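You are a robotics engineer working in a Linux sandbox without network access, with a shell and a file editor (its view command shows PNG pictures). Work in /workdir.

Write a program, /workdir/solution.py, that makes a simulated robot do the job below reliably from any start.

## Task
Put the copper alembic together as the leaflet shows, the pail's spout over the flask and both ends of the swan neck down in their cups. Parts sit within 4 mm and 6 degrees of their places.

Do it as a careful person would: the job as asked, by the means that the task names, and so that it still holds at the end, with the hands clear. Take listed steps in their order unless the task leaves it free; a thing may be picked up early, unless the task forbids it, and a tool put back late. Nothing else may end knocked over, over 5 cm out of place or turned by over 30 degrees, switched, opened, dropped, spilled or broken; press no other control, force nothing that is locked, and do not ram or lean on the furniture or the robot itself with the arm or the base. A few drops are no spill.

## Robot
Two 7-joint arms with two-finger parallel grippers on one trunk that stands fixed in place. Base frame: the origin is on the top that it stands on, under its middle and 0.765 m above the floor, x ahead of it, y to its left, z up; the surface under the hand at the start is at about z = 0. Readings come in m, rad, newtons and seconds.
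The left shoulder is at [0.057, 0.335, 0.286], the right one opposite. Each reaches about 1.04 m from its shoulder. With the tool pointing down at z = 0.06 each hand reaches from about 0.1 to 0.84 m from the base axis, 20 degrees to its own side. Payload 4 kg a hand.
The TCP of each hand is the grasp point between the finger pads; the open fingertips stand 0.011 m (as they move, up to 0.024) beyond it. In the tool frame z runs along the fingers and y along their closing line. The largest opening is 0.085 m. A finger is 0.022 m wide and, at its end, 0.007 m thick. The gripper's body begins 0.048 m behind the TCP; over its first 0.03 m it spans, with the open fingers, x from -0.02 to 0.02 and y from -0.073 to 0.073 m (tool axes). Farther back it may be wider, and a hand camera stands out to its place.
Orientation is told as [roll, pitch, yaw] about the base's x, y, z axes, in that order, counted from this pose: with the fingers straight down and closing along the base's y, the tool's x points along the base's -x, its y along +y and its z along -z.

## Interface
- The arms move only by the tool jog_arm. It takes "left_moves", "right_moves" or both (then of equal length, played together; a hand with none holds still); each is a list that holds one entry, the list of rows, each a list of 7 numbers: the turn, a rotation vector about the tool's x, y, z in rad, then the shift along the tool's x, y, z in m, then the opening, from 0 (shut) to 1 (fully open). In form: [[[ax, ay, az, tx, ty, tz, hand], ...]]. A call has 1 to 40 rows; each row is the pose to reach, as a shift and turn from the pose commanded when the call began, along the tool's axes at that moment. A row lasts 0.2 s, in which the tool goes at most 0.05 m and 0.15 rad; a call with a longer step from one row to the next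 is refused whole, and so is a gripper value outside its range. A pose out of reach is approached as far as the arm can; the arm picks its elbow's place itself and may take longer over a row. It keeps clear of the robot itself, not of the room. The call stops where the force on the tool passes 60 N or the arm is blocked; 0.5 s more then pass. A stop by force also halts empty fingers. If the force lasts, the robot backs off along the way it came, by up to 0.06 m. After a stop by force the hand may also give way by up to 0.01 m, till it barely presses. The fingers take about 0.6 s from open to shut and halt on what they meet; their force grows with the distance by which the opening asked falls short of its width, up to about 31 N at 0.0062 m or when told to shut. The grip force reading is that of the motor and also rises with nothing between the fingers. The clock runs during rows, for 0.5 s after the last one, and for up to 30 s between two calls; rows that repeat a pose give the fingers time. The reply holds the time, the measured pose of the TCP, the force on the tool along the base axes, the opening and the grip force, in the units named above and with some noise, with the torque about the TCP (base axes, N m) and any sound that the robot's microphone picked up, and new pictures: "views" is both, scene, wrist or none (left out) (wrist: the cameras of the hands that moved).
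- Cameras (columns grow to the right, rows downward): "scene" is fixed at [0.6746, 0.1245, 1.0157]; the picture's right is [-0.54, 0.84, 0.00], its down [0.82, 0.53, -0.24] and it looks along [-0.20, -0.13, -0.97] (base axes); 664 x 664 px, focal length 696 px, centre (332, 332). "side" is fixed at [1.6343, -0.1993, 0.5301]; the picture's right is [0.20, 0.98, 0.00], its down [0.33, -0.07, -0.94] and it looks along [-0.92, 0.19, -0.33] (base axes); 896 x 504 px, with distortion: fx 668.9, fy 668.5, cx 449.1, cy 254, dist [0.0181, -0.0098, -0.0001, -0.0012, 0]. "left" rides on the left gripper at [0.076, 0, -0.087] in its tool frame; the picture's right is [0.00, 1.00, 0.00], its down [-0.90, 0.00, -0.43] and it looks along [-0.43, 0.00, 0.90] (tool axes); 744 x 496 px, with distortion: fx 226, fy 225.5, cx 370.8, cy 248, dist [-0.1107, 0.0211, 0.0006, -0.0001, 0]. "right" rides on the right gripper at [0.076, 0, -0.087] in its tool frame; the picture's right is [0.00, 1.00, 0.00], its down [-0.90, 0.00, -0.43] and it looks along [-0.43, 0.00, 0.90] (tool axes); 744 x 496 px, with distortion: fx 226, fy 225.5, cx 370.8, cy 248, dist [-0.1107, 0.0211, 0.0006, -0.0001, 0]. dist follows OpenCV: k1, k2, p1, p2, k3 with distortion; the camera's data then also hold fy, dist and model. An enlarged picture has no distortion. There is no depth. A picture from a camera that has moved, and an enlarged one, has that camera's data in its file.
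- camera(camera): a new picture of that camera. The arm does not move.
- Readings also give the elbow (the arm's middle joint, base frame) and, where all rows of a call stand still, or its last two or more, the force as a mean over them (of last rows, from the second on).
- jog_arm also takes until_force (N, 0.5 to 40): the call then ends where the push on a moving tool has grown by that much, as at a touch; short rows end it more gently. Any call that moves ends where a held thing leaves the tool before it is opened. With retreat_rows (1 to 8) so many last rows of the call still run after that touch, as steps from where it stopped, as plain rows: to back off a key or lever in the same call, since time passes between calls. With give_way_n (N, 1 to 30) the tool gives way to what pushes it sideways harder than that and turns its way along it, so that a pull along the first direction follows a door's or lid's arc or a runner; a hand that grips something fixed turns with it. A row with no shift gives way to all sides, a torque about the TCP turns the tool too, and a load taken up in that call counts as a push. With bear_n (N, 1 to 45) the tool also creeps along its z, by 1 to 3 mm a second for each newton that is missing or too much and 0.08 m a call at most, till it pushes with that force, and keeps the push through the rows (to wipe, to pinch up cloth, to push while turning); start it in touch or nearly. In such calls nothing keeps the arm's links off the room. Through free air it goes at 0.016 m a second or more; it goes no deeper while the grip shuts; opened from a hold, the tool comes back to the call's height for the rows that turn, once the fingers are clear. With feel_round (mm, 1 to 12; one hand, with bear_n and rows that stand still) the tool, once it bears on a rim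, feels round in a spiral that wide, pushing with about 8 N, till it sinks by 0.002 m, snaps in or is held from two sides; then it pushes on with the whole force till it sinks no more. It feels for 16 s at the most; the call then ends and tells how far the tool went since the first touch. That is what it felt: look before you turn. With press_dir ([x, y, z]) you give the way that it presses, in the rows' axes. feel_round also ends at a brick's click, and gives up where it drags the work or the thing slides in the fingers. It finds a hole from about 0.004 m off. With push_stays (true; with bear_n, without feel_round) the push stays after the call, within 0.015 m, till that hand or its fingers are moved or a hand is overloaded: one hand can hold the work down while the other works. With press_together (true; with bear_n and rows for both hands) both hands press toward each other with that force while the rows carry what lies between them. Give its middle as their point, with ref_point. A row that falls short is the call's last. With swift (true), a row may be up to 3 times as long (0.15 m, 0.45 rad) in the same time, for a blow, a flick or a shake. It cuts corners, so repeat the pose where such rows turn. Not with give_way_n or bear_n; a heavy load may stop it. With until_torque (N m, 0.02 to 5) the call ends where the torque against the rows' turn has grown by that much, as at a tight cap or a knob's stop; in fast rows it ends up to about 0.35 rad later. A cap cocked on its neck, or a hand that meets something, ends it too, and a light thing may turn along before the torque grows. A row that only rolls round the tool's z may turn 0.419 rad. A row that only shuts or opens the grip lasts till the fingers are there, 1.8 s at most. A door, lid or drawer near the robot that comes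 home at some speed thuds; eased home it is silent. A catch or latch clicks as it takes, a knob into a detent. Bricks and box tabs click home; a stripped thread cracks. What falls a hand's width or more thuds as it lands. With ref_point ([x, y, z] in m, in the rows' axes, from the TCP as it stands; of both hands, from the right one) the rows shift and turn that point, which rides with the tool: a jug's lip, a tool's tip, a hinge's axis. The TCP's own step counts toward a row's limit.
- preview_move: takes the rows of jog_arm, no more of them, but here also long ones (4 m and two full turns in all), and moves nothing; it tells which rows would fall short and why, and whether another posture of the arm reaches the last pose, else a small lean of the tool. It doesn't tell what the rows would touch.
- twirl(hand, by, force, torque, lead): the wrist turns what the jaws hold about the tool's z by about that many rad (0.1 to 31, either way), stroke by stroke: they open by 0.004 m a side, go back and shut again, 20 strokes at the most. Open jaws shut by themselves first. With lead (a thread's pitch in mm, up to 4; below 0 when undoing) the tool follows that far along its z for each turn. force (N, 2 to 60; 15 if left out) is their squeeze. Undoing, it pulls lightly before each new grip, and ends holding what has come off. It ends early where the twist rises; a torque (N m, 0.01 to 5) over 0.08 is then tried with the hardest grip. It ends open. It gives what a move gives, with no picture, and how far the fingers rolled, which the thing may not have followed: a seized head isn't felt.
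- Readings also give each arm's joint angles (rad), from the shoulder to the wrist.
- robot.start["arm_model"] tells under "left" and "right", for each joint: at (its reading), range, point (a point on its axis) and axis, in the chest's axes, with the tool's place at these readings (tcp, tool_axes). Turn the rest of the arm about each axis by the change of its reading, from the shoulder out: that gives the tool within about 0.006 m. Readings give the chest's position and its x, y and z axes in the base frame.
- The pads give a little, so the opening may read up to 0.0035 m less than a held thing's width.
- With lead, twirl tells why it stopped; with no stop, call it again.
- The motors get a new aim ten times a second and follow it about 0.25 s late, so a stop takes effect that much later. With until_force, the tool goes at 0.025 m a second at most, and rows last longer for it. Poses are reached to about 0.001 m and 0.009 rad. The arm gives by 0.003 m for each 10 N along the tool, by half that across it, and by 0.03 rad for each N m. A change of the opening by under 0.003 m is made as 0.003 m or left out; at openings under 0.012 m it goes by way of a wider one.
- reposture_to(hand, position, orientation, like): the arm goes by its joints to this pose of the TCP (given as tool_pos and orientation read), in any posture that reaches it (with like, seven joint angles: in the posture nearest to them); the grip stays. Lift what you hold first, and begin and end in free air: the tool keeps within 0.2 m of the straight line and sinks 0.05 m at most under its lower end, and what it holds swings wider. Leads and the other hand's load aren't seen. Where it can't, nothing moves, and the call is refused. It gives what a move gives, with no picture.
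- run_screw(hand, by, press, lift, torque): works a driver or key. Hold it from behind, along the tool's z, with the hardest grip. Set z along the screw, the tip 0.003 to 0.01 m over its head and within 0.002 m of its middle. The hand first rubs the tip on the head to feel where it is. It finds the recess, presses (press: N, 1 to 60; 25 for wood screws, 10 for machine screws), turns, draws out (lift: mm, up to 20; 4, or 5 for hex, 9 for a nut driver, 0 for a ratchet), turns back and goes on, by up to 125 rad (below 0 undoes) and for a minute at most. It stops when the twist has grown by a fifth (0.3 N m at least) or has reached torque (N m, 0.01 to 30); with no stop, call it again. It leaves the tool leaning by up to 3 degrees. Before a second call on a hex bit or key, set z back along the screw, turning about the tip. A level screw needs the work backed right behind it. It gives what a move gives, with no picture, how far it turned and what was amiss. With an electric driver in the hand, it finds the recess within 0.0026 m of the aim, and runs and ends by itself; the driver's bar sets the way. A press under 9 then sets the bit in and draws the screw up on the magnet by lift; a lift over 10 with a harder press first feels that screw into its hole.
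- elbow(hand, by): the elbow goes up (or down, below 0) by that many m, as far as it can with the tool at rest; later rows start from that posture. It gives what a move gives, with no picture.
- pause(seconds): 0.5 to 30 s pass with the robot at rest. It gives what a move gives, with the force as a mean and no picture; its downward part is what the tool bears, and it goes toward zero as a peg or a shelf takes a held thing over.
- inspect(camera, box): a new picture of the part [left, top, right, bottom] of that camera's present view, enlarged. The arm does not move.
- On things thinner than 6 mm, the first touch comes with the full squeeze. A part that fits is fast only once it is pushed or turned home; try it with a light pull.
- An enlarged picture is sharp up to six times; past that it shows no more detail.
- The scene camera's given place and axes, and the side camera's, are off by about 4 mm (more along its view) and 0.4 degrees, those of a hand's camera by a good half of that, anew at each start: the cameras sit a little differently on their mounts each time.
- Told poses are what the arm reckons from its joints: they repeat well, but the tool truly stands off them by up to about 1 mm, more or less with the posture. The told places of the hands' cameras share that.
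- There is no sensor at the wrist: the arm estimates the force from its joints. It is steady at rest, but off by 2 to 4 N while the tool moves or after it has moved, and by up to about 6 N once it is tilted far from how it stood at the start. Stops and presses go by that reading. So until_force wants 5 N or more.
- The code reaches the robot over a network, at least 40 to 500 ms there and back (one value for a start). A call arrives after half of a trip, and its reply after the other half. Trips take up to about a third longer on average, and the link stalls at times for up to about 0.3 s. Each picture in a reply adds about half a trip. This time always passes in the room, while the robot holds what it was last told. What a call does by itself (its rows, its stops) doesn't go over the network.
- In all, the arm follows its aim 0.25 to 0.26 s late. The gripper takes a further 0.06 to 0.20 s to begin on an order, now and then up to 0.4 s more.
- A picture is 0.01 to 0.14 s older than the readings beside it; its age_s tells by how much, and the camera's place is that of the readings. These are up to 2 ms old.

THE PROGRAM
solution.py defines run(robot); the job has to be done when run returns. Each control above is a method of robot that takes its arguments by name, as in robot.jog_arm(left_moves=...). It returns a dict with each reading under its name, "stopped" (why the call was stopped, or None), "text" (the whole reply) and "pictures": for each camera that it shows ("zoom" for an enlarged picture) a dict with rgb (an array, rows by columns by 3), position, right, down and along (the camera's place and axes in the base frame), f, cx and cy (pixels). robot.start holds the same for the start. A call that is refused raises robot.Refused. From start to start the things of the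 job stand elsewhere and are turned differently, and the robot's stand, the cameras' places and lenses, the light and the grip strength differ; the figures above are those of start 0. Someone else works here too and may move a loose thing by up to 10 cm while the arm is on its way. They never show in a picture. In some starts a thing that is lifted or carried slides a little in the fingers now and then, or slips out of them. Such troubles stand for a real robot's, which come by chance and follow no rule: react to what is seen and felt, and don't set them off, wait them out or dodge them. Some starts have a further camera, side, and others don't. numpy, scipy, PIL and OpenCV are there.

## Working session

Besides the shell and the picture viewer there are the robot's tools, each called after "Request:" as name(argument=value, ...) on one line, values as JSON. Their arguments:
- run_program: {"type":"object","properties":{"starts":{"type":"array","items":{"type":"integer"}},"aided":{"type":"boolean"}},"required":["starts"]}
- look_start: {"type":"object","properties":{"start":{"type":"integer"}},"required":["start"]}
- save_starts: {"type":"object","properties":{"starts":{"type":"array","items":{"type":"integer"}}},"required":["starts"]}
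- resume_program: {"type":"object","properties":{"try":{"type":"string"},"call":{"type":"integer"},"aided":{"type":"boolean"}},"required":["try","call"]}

Start 0 reads:
time: 0.0
left_tool_pos: [0.5294, 0.2809, 0.2637]
left_orientation: [0.0, 0.0, 0.0]
left_wrist_force: [0.0, 0.0, 0.0]
left_ft_torque: [0.0, 0.0, 0.0]
left_gripper_width: 0.0852
left_gripper_force: 0.0
left_joint angles: [-0.524, 0.677, -1.141, 1.435, 0.614, 1.417, 2.517]
left_elbow: [0.2799, 0.467, 0.6172]
right_tool_pos: [0.4171, -0.1932, 0.3482]
right_orientation: [0.0, 0.0, 0.0]
right_wrist_force: [0.0, 0.0, 0.0]
right_ft_torque: [0.0, 0.0, 0.0]
right_gripper_width: 0.0852
right_gripper_force: 0.0
right_joint angles: [-0.201, 0.234, -0.721, 1.52, 0.155, 1.445, 2.616]
right_elbow: [0.1501, -0.3561, 0.6958]
chest position: [0.0001, 0.0001, 0.2859]
chest axes: [[1.0, -0.0002, 0.0], [0.0002, 1.0, 0.0], [0.0, 0.0, 1.0]]
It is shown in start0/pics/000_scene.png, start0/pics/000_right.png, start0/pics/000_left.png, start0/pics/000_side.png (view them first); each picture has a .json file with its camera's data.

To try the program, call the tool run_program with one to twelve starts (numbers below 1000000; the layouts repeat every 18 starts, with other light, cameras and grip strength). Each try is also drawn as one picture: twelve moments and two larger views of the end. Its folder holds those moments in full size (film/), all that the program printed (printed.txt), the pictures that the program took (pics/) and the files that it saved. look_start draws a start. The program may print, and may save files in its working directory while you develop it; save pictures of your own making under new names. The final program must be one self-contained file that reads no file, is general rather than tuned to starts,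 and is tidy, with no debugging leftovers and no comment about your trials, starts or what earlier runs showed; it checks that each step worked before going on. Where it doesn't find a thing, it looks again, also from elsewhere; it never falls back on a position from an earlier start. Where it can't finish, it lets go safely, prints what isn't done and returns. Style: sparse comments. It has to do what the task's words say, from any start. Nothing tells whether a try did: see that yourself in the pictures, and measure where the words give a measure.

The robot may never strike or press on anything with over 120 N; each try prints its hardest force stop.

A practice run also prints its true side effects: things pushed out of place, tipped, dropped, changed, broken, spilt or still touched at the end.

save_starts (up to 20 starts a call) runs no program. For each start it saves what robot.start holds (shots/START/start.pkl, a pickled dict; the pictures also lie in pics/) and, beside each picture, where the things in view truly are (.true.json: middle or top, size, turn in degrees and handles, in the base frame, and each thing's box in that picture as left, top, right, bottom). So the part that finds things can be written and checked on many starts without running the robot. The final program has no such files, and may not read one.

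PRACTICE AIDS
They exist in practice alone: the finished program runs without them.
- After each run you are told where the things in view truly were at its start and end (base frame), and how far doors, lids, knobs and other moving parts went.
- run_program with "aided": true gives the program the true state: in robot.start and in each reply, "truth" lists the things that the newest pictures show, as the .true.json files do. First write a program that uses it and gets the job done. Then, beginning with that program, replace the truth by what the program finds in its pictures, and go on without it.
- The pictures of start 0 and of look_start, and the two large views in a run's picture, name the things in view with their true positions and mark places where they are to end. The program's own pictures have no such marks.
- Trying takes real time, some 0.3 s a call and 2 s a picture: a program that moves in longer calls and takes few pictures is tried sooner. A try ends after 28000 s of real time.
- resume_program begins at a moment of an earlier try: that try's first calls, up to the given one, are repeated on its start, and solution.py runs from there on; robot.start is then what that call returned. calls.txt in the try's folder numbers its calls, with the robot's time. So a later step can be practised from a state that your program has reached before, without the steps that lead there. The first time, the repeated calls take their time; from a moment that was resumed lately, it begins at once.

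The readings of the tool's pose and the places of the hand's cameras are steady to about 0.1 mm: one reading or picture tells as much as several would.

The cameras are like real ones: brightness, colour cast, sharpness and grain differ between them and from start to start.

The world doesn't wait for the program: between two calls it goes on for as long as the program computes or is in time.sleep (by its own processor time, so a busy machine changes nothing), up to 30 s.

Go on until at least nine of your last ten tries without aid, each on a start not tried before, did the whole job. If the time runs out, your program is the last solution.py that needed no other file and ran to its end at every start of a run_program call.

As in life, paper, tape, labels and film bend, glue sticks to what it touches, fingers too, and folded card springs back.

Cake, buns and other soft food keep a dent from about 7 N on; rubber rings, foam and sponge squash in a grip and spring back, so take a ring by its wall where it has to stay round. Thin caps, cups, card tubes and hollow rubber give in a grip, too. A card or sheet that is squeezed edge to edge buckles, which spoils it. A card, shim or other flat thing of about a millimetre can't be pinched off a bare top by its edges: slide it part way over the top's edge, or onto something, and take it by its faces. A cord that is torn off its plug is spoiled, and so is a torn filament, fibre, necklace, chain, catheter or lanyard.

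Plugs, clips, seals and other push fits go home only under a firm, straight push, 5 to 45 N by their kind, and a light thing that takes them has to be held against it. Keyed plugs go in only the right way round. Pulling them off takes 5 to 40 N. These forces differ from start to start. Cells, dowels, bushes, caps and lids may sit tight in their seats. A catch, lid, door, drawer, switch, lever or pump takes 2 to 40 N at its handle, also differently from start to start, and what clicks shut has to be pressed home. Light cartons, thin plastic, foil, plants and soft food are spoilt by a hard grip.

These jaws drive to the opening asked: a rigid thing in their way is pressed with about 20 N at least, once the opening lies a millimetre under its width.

```bash
cd /workdir; ls -laR . | head -50; cat start0/pics/*.json; nproc; free -g; python3 -V; pip list 2>/dev/null
```

```text
.:
total 16
drwxr-xr-x  4 agent agent 4096 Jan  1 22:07 .
drwxr-xr-x 22 root  root  4096 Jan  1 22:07 ..
drwxr-xr-x  2 agent agent 4096 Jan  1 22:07 pics
drwxr-xr-x  3 agent agent 4096 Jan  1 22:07 start0

./pics:
total 8
drwxr-xr-x 2 agent agent 4096 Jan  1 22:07 .
drwxr-xr-x 4 agent agent 4096 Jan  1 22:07 ..

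./start0:
total 12
drwxr-xr-x 3 agent agent 4096 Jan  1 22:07 .
drwxr-xr-x 4 agent agent 4096 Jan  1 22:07 ..
drwxr-xr-x 2 agent agent 4096 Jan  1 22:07 pics

./start0/pics:
total 2620
drwxr-xr-x 2 agent agent   4096 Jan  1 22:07 .
drwxr-xr-x 3 agent agent   4096 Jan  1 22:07 ..
-rw-r--r-- 1 agent agent    275 Jan  1  1970 000_left.json
-rw-r--r-- 1 agent agent 598255 Jan  1  1970 000_left.png
-rw-r--r-- 1 agent agent    273 Jan  1  1970 000_right.json
-rw-r--r-- 1 agent agent 562355 Jan  1  1970 000_right.png
-rw-r--r-- 1 agent agent    197 Jan  1  1970 000_scene.json
-rw-r--r-- 1 agent agent 707238 Jan  1  1970 000_scene.png
-rw-r--r-- 1 agent agent    277 Jan  1  1970 000_side.json
-rw-r--r-- 1 agent agent 778442 Jan  1  1970 000_side.png
{"position": [0.4531, 0.2801, 0.3514], "right": [-0.0008, 1.0, -0.0021], "down": [0.9034, 0.0016, 0.4289], "along": [0.4289, -0.0016, -0.9034], "f": 226.0, "cx": 370.8, "cy": 248.0, "fy": 225.5, "dist": [-0.1107, 0.0211, 0.0006, -0.0001, 0], "model": "radial", "age_s": 0.03}{"position": [0.3424, -0.1956, 0.4363], "right": [0.0, 1.0, -0.0014], "down": [0.9031, 0.0006, 0.4294], "along": [0.4294, -0.0013, -0.9031], "f": 226.0, "cx": 370.8, "cy": 248.0, "fy": 225.5, "dist": [-0.1107, 0.0211, 0.0006, -0.0001, 0], "model": "radial", "age_s": 0.042}{"position": [0.6746, 0.1245, 1.0157], "right": [-0.5414, 0.8408, 0.0], "down": [0.816, 0.5254, -0.2411], "along": [-0.2027, -0.1306, -0.9705], "f": 696.2, "cx": 332.0, "cy": 332.0, "age_s": 0.054}{"position": [1.6343, -0.1993, 0.5301], "right": [0.197, 0.9804, 0.0], "down": [0.3266, -0.0656, -0.9429], "along": [-0.9244, 0.1857, -0.3332], "f": 668.9, "cx": 449.1, "cy": 254.0, "fy": 668.5, "dist": [0.0181, -0.0098, -0.0001, -0.0012, 0], "model": "radial", "age_s": 0.028}2
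               total        used        free      shared  buff/cache   available
Mem:               3           0           3           0           0           3
Swap:              0           0           0
Python 3.13.15
```

View /workdir/start0/pics/000_scene.png

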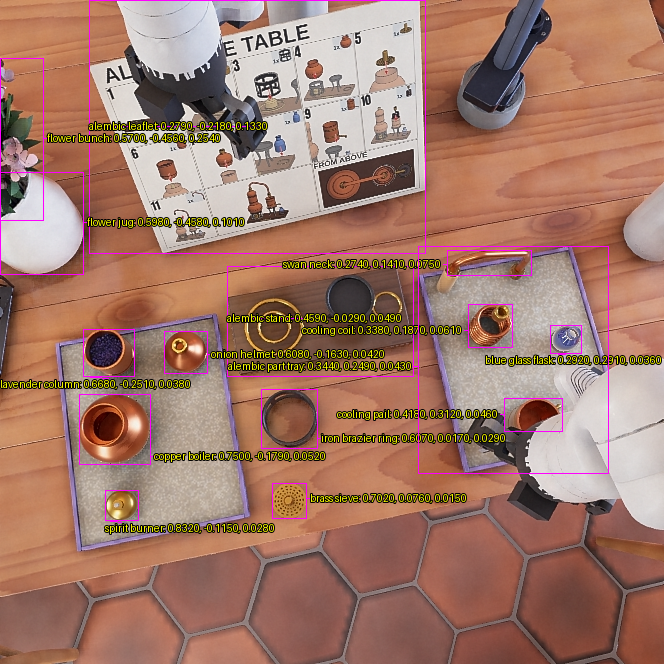

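View /workdir/start0/pics/000_side.png

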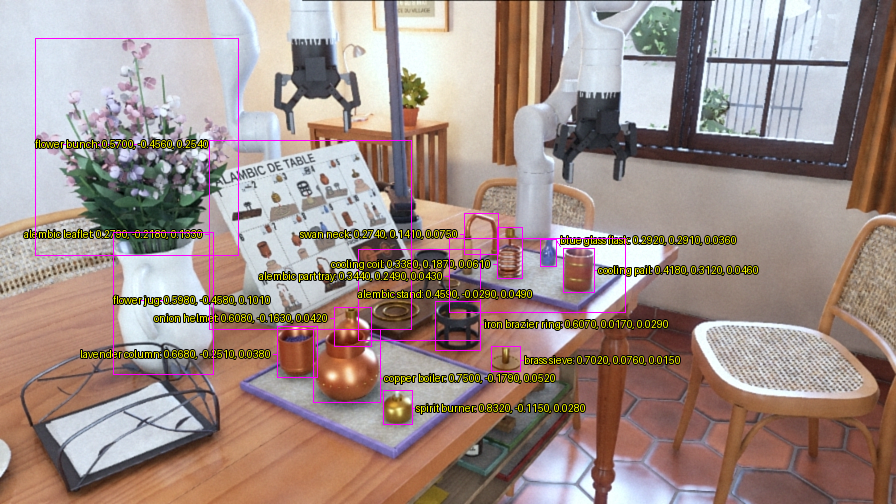

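View /workdir/start0/pics/000_left.png

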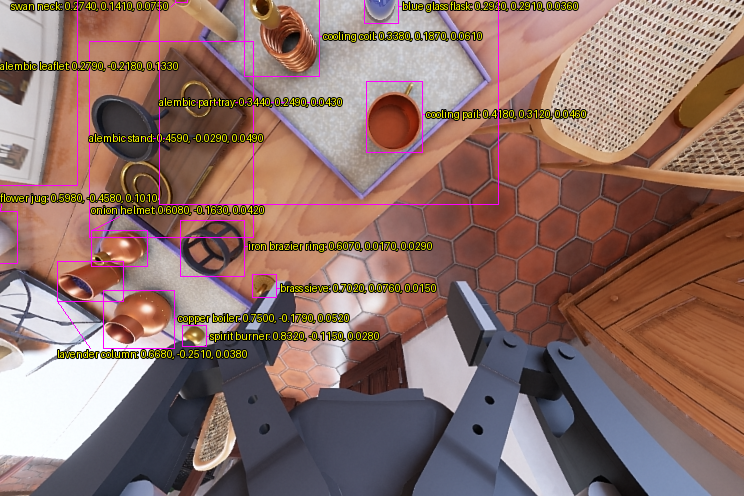

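View /workdir/start0/pics/000_right.png

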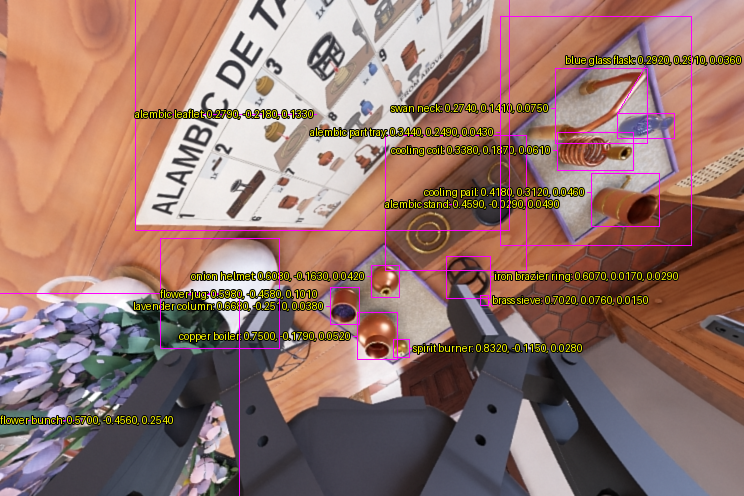

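Request:
save_starts(starts=[0,1,2,3,4,5,6,7,8,9,10,11,12,13,14,15,16,17])

```text
shots/0: start.pkl, pics/000_scene.true.json, pics/000_right.true.json, pics/000_left.true.json, pics/000_side.true.json
shots/1: start.pkl, pics/000_scene.true.json, pics/000_right.true.json, pics/000_left.true.json, pics/000_side.true.json
shots/2: start.pkl, pics/000_scene.true.json, pics/000_right.true.json, pics/000_left.true.json, pics/000_side.true.json
shots/3: start.pkl, pics/000_scene.true.json, pics/000_right.true.json, pics/000_left.true.json, pics/000_side.true.json
shots/4: start.pkl, pics/000_scene.true.json, pics/000_right.true.json, pics/000_left.true.json, pics/000_side.true.json
shots/5: start.pkl, pics/000_scene.true.json, pics/000_right.true.json, pics/000_left.true.json, pics/000_side.true.json
shots/6: start.pkl, pics/000_scene.true.json, pics/000_right.true.json, pics/000_left.true.json, pics/000_side.true.json
shots/7: start.pkl, pics/000_scene.true.json, pics/000_right.true.json, pics/000_left.true.json, pics/000_side.true.json
shots/8: start.pkl, pics/000_scene.true.json, pics/000_right.true.json, pics/000_left.true.json, pics/000_side.true.json
shots/9: start.pkl, pics/000_scene.true.json, pics/000_right.true.json, pics/000_left.true.json, pics/000_side.true.json
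shots/10: start.pkl, pics/000_scene.true.json, pics/000_right.true.json, pics/000_left.true.json, pics/000_side.true.json
shots/11: start.pkl, pics/000_scene.true.json, pics/000_right.true.json, pics/000_left.true.json, pics/000_side.true.json
shots/12: start.pkl, pics/000_scene.true.json, pics/000_right.true.json, pics/000_left.true.json, pics/000_side.true.json
shots/13: start.pkl, pics/000_scene.true.json, pics/000_right.true.json, pics/000_left.true.json, pics/000_side.true.json
shots/14: start.pkl, pics/000_scene.true.json, pics/000_right.true.json, pics/000_left.true.json, pics/000_side.true.json
shots/15: start.pkl, pics/000_scene.true.json, pics/000_right.true.json, pics/000_left.true.json, pics/000_side.true.json
shots/16: start.pkl, pics/000_scene.true.json, pics/000_right.true.json, pics/000_left.true.json, pics/000_side.true.json
shots/17: start.pkl, pics/000_scene.true.json, pics/000_right.true.json, pics/000_left.true.json, pics/000_side.true.json
```

```bash
cd /workdir; mkdir -p dev view; cat > dev/mont.py <<'E'
import pickle,cv2,numpy as np,json
for g in range(3):
    ims=[]
    for s in range(g*6,g*6+6):
        d=pickle.load(open(f'shots/{s}/start.pkl','rb'))
        im=d['pictures']['scene']['rgb'][:,:,::-1].copy()
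        im=cv2.resize(im,(664,664))
        cv2.putText(im,str(s),(10,40),0,1.2,(0,255,0),2)
        ims.append(im)
    cv2.imwrite(f'view/m{g}.png',np.vstack([np.hstack(ims[:3]),np.hstack(ims[3:])]))
for s in range(18):
    d=pickle.load(open(f'shots/{s}/start.pkl','rb'))
    print(s,d['left_tool_pos'],d['right_tool_pos'],{k:(v['rgb'].shape[:2],np.round(v['position'],2).tolist(),v['f']) for k,v in d['pictures'].items() if k in('scene','side')}, d['pictures']['left']['f'],d['pictures']['left']['rgb'].shape)
    T={}
    for c in d['pictures']:
        for t in json.load(open(f'shots/{s}/pics/000_{c}.true.json'))['things']: T[t['name']]=t
    for n in sorted(T): 
        t=T[n]
        if s<4: print('   ',n,t['centre'],t['size'],t['yaw'],t['tilt'])
E
python3 dev/mont.py
```

```text
0 [0.5294, 0.2809, 0.2637] [0.4171, -0.1932, 0.3482] {'scene': ((664, 664), [0.67, 0.12, 1.02], 696.2), 'side': ((504, 896), [1.63, -0.2, 0.53], 668.9)} 226.0 (496, 744, 3)
    alembic leaflet [0.279, -0.218, 0.133] [0.42, 0.193, 0.265] 137.0 0
    alembic part tray [0.344, 0.249, 0.043] [0.24, 0.3, 0.086] 134.0 0
    alembic stand [0.459, -0.029, 0.049] [0.26, 0.12, 0.098] 134.0 0
    blue glass flask [0.292, 0.291, 0.036] [0.036, 0.036, 0.056] -31.0 0
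    brass sieve [0.702, 0.076, 0.015] [0.048, 0.048, 0.029] -84.0 0
    cooling coil [0.338, 0.187, 0.061] [0.051, 0.051, 0.105] 111.0 0
    cooling pail [0.418, 0.312, 0.046] [0.09, 0.058, 0.075] 152.0 0
    copper boiler [0.75, -0.179, 0.052] [0.095, 0.095, 0.088] 134.0 0
    flower bunch [0.57, -0.456, 0.254] [0.321, 0.229, 0.497] 45.0 0
    flower jug [0.598, -0.458, 0.101] [0.179, 0.133, 0.201] -5.0 0
    iron brazier ring [0.607, 0.017, 0.029] [0.076, 0.076, 0.058] -163.0 0
    lavender column [0.668, -0.251, 0.038] [0.057, 0.057, 0.06] 134.0 0
    onion helmet [0.608, -0.163, 0.042] [0.06, 0.06, 0.068] 134.0 0
    spirit burner [0.832, -0.115, 0.028] [0.04, 0.04, 0.039] 134.0 0
    swan neck [0.274, 0.141, 0.075] [0.128, 0.016, 0.125] 134.0 0
1 [0.411, 0.2049, 0.3349] [0.4947, -0.2249, 0.3119] {'scene': ((664, 664), [0.4, -0.1, 1.06], 652.9), 'side': ((504, 896), [1.18, -0.53, 0.47], 555.3)} 226.0 (496, 744, 3)
    alembic leaflet [0.292, -0.255, 0.133] [0.42, 0.193, 0.265] 117.0 0
    alembic part tray [0.76, -0.183, 0.007] [0.24, 0.3, 0.013] 134.0 0
    alembic stand [0.49, -0.068, 0.049] [0.26, 0.12, 0.098] 139.0 0
    blue glass flask [0.465, 0.202, 0.036] [0.036, 0.036, 0.056] -150.0 0
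    brass sieve [0.686, -0.016, 0.015] [0.048, 0.048, 0.029] 9.0 0
    cooling coil [0.299, 0.223, 0.061] [0.051, 0.051, 0.105] -85.0 0
    cooling pail [0.449, 0.303, 0.046] [0.09, 0.058, 0.075] -45.0 0
    copper boiler [0.786, -0.214, 0.052] [0.095, 0.095, 0.088] 134.0 0
    flower bunch [0.606, -0.491, 0.254] [0.321, 0.229, 0.497] 45.0 0
    flower jug [0.633, -0.493, 0.101] [0.179, 0.133, 0.201] -5.0 0
    iron brazier ring [0.787, -0.074, 0.037] [0.076, 0.076, 0.058] 134.0 0
    lavender column [0.72, -0.298, 0.038] [0.057, 0.057, 0.06] 71.0 0
    onion helmet [0.643, -0.199, 0.042] [0.06, 0.06, 0.068] 134.0 0
    spirit burner [0.867, -0.15, 0.028] [0.04, 0.04, 0.039] 134.0 0
    swan neck [0.31, 0.105, 0.075] [0.128, 0.016, 0.125] 134.0 0
2 [0.4247, 0.1762, 0.263] [0.4263, -0.172, 0.3067] {'scene': ((664, 664), [0.74, 0.11, 1.07], 638.8), 'side': ((504, 896), [1.38, 0.06, 0.49], 668.9)} 226.0 (496, 744, 3)
    alembic leaflet [0.271, -0.212, 0.133] [0.42, 0.193, 0.265] 140.0 0
    alembic part tray [0.74, -0.142, 0.007] [0.24, 0.3, 0.013] 133.0 0
    alembic stand [0.44, -0.042, 0.049] [0.26, 0.12, 0.098] 135.0 0
    blue glass flask [0.358, 0.218, 0.036] [0.036, 0.036, 0.056] 154.0 0
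    brass sieve [0.591, -0.039, 0.015] [0.048, 0.048, 0.029] 126.0 0
    cooling coil [0.283, 0.308, 0.061] [0.051, 0.051, 0.105] -32.0 0
    cooling pail [0.454, 0.257, 0.046] [0.09, 0.058, 0.075] 147.0 0
    copper boiler [0.765, -0.173, 0.052] [0.095, 0.095, 0.088] 133.0 0
    flower bunch [0.57, -0.456, 0.254] [0.321, 0.229, 0.497] 45.0 0
    flower jug [0.598, -0.458, 0.101] [0.179, 0.133, 0.201] -5.0 0
    iron brazier ring [0.707, 0.053, 0.029] [0.076, 0.076, 0.058] -149.0 0
    lavender column [0.682, -0.244, 0.038] [0.057, 0.057, 0.06] 133.0 0
    onion helmet [0.623, -0.156, 0.042] [0.06, 0.06, 0.068] 133.0 0
    spirit burner [0.749, -0.055, 0.028] [0.04, 0.04, 0.039] -175.0 0
    swan neck [0.276, 0.139, 0.075] [0.128, 0.016, 0.125] 134.0 0
3 [0.4919, 0.2305, 0.2962] [0.4958, -0.2232, 0.3066] {'scene': ((664, 664), [0.86, 0.23, 1.33], 912.2), 'side': ((504, 896), [1.33, -0.01, 0.43], 581.9)} 226.0 (496, 744, 3)
    alembic leaflet [0.296, -0.17, 0.133] [0.42, 0.193, 0.265] 134.0 0
    alembic part tray [0.733, -0.14, 0.007] [0.24, 0.3, 0.013] 135.0 0
    alembic stand [0.44, -0.04, 0.049] [0.26, 0.12, 0.098] 135.0 0
    blue glass flask [0.31, 0.329, 0.036] [0.036, 0.036, 0.056] 115.0 0
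    brass sieve [0.627, 0.0, 0.015] [0.048, 0.048, 0.029] 14.0 0
    cooling coil [0.346, 0.141, 0.061] [0.051, 0.051, 0.105] 45.0 0
    cooling pail [0.394, 0.279, 0.046] [0.09, 0.058, 0.075] -45.0 0
    copper boiler [0.759, -0.17, 0.052] [0.095, 0.095, 0.088] 135.0 0
    flower bunch [0.57, -0.456, 0.254] [0.321, 0.229, 0.497] 45.0 0
    flower jug [0.598, -0.458, 0.101] [0.179, 0.133, 0.201] -5.0 0
    iron brazier ring [0.7, 0.096, 0.029] [0.076, 0.076, 0.058] -83.0 0
    lavender column [0.679, -0.244, 0.038] [0.057, 0.057, 0.06] 135.0 0
    onion helmet [0.616, -0.159, 0.042] [0.06, 0.06, 0.068] 135.0 0
    spirit burner [0.839, -0.104, 0.028] [0.04, 0.04, 0.039] 135.0 0
    swan neck [0.274, 0.141, 0.075] [0.128, 0.016, 0.125] 134.0 0
4 [0.4959, 0.2226, 0.3152] [0.4314, -0.1584, 0.3515] {'scene': ((664, 664), [0.55, -0.13, 1.06], 604.2), 'side': ((504, 896), [1.44, -0.19, 0.34], 668.9)} 226.0 (496, 744, 3)
5 [0.4723, 0.269, 0.2775] [0.428, -0.169, 0.3237] {'scene': ((664, 664), [0.87, -0.07, 0.99], 654.0), 'side': ((504, 896), [0.23, 0.8, 0.36], 619.9)} 226.0 (496, 744, 3)
6 [0.4315, 0.1586, 0.2872] [0.4193, -0.1897, 0.3188] {'scene': ((664, 664), [0.85, 0.0, 1.01], 686.0), 'side': ((504, 896), [1.66, -0.05, 0.66], 668.9)} 226.0 (496, 744, 3)
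7 [0.4782, 0.2588, 0.2955] [0.4345, -0.1503, 0.3461] {'scene': ((664, 664), [0.95, 0.31, 1.29], 908.0), 'side': ((504, 896), [1.64, -0.33, 0.4], 668.9)} 226.0 (496, 744, 3)
8 [0.4882, 0.24, 0.2852] [0.436, -0.1456, 0.3021] {'scene': ((664, 664), [0.99, -0.02, 1.35], 912.2), 'side': ((504, 896), [0.52, 0.91, 0.35], 668.9)} 226.0 (496, 744, 3)
9 [0.389, 0.2448, 0.2963] [0.4299, -0.1625, 0.2789] {'scene': ((664, 664), [0.83, 0.09, 0.97], 684.7), 'side': ((504, 896), [0.69, 1.14, 0.5], 668.9)} 226.0 (496, 744, 3)
10 [0.4303, 0.1608, 0.3499] [0.4367, -0.1436, 0.2566] {'scene': ((664, 664), [0.76, 0.16, 1.05], 607.1), 'side': ((504, 896), [1.75, -0.26, 0.39], 668.9)} 226.0 (496, 744, 3)
11 [0.4566, 0.2947, 0.2651] [0.4535, -0.0738, 0.2752] {'scene': ((664, 664), [0.74, 0.28, 1.02], 654.6), 'side': ((504, 896), [0.24, 0.91, 0.44], 625.4)} 226.0 (496, 744, 3)
12 [0.4794, 0.4182, 0.304] [0.4465, -0.1092, 0.3208] {'scene': ((664, 664), [0.76, 0.19, 1.04], 689.7), 'side': ((504, 896), [1.2, -0.42, 0.33], 668.9)} 226.0 (496, 744, 3)
13 [0.4487, 0.3979, 0.2877] [0.4764, -0.5572, 0.2517] {'scene': ((664, 664), [0.42, -0.09, 1.23], 866.2), 'side': ((504, 896), [1.48, -0.32, 0.37], 607.7)} 226.0 (496, 744, 3)
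14 [0.4447, 0.1171, 0.2798] [0.4647, -0.282, 0.3352] {'scene': ((664, 664), [0.36, -0.01, 1.4], 912.2), 'side': ((504, 896), [1.25, -0.45, 0.35], 611.3)} 226.0 (496, 744, 3)
15 [0.4401, 0.1331, 0.2722] [0.4244, -0.1764, 0.261] {'scene': ((664, 664), [0.68, 0.29, 0.98], 718.0), 'side': ((504, 896), [1.31, -0.18, 0.5], 596.8)} 226.0 (496, 744, 3)
16 [0.492, 0.2311, 0.2642] [0.4419, -0.1287, 0.3086] {'scene': ((664, 664), [0.49, 0.14, 1.4], 912.2), 'side': ((504, 896), [1.33, -0.3, 0.46], 590.1)} 226.0 (496, 744, 3)
17 [0.4306, 0.1631, 0.3197] [0.4235, -0.1792, 0.3259] {'scene': ((664, 664), [0.77, 0.0, 1.01], 626.5), 'side': ((504, 896), [1.31, -0.07, 0.49], 575.5)} 226.0 (496, 744, 3)
```

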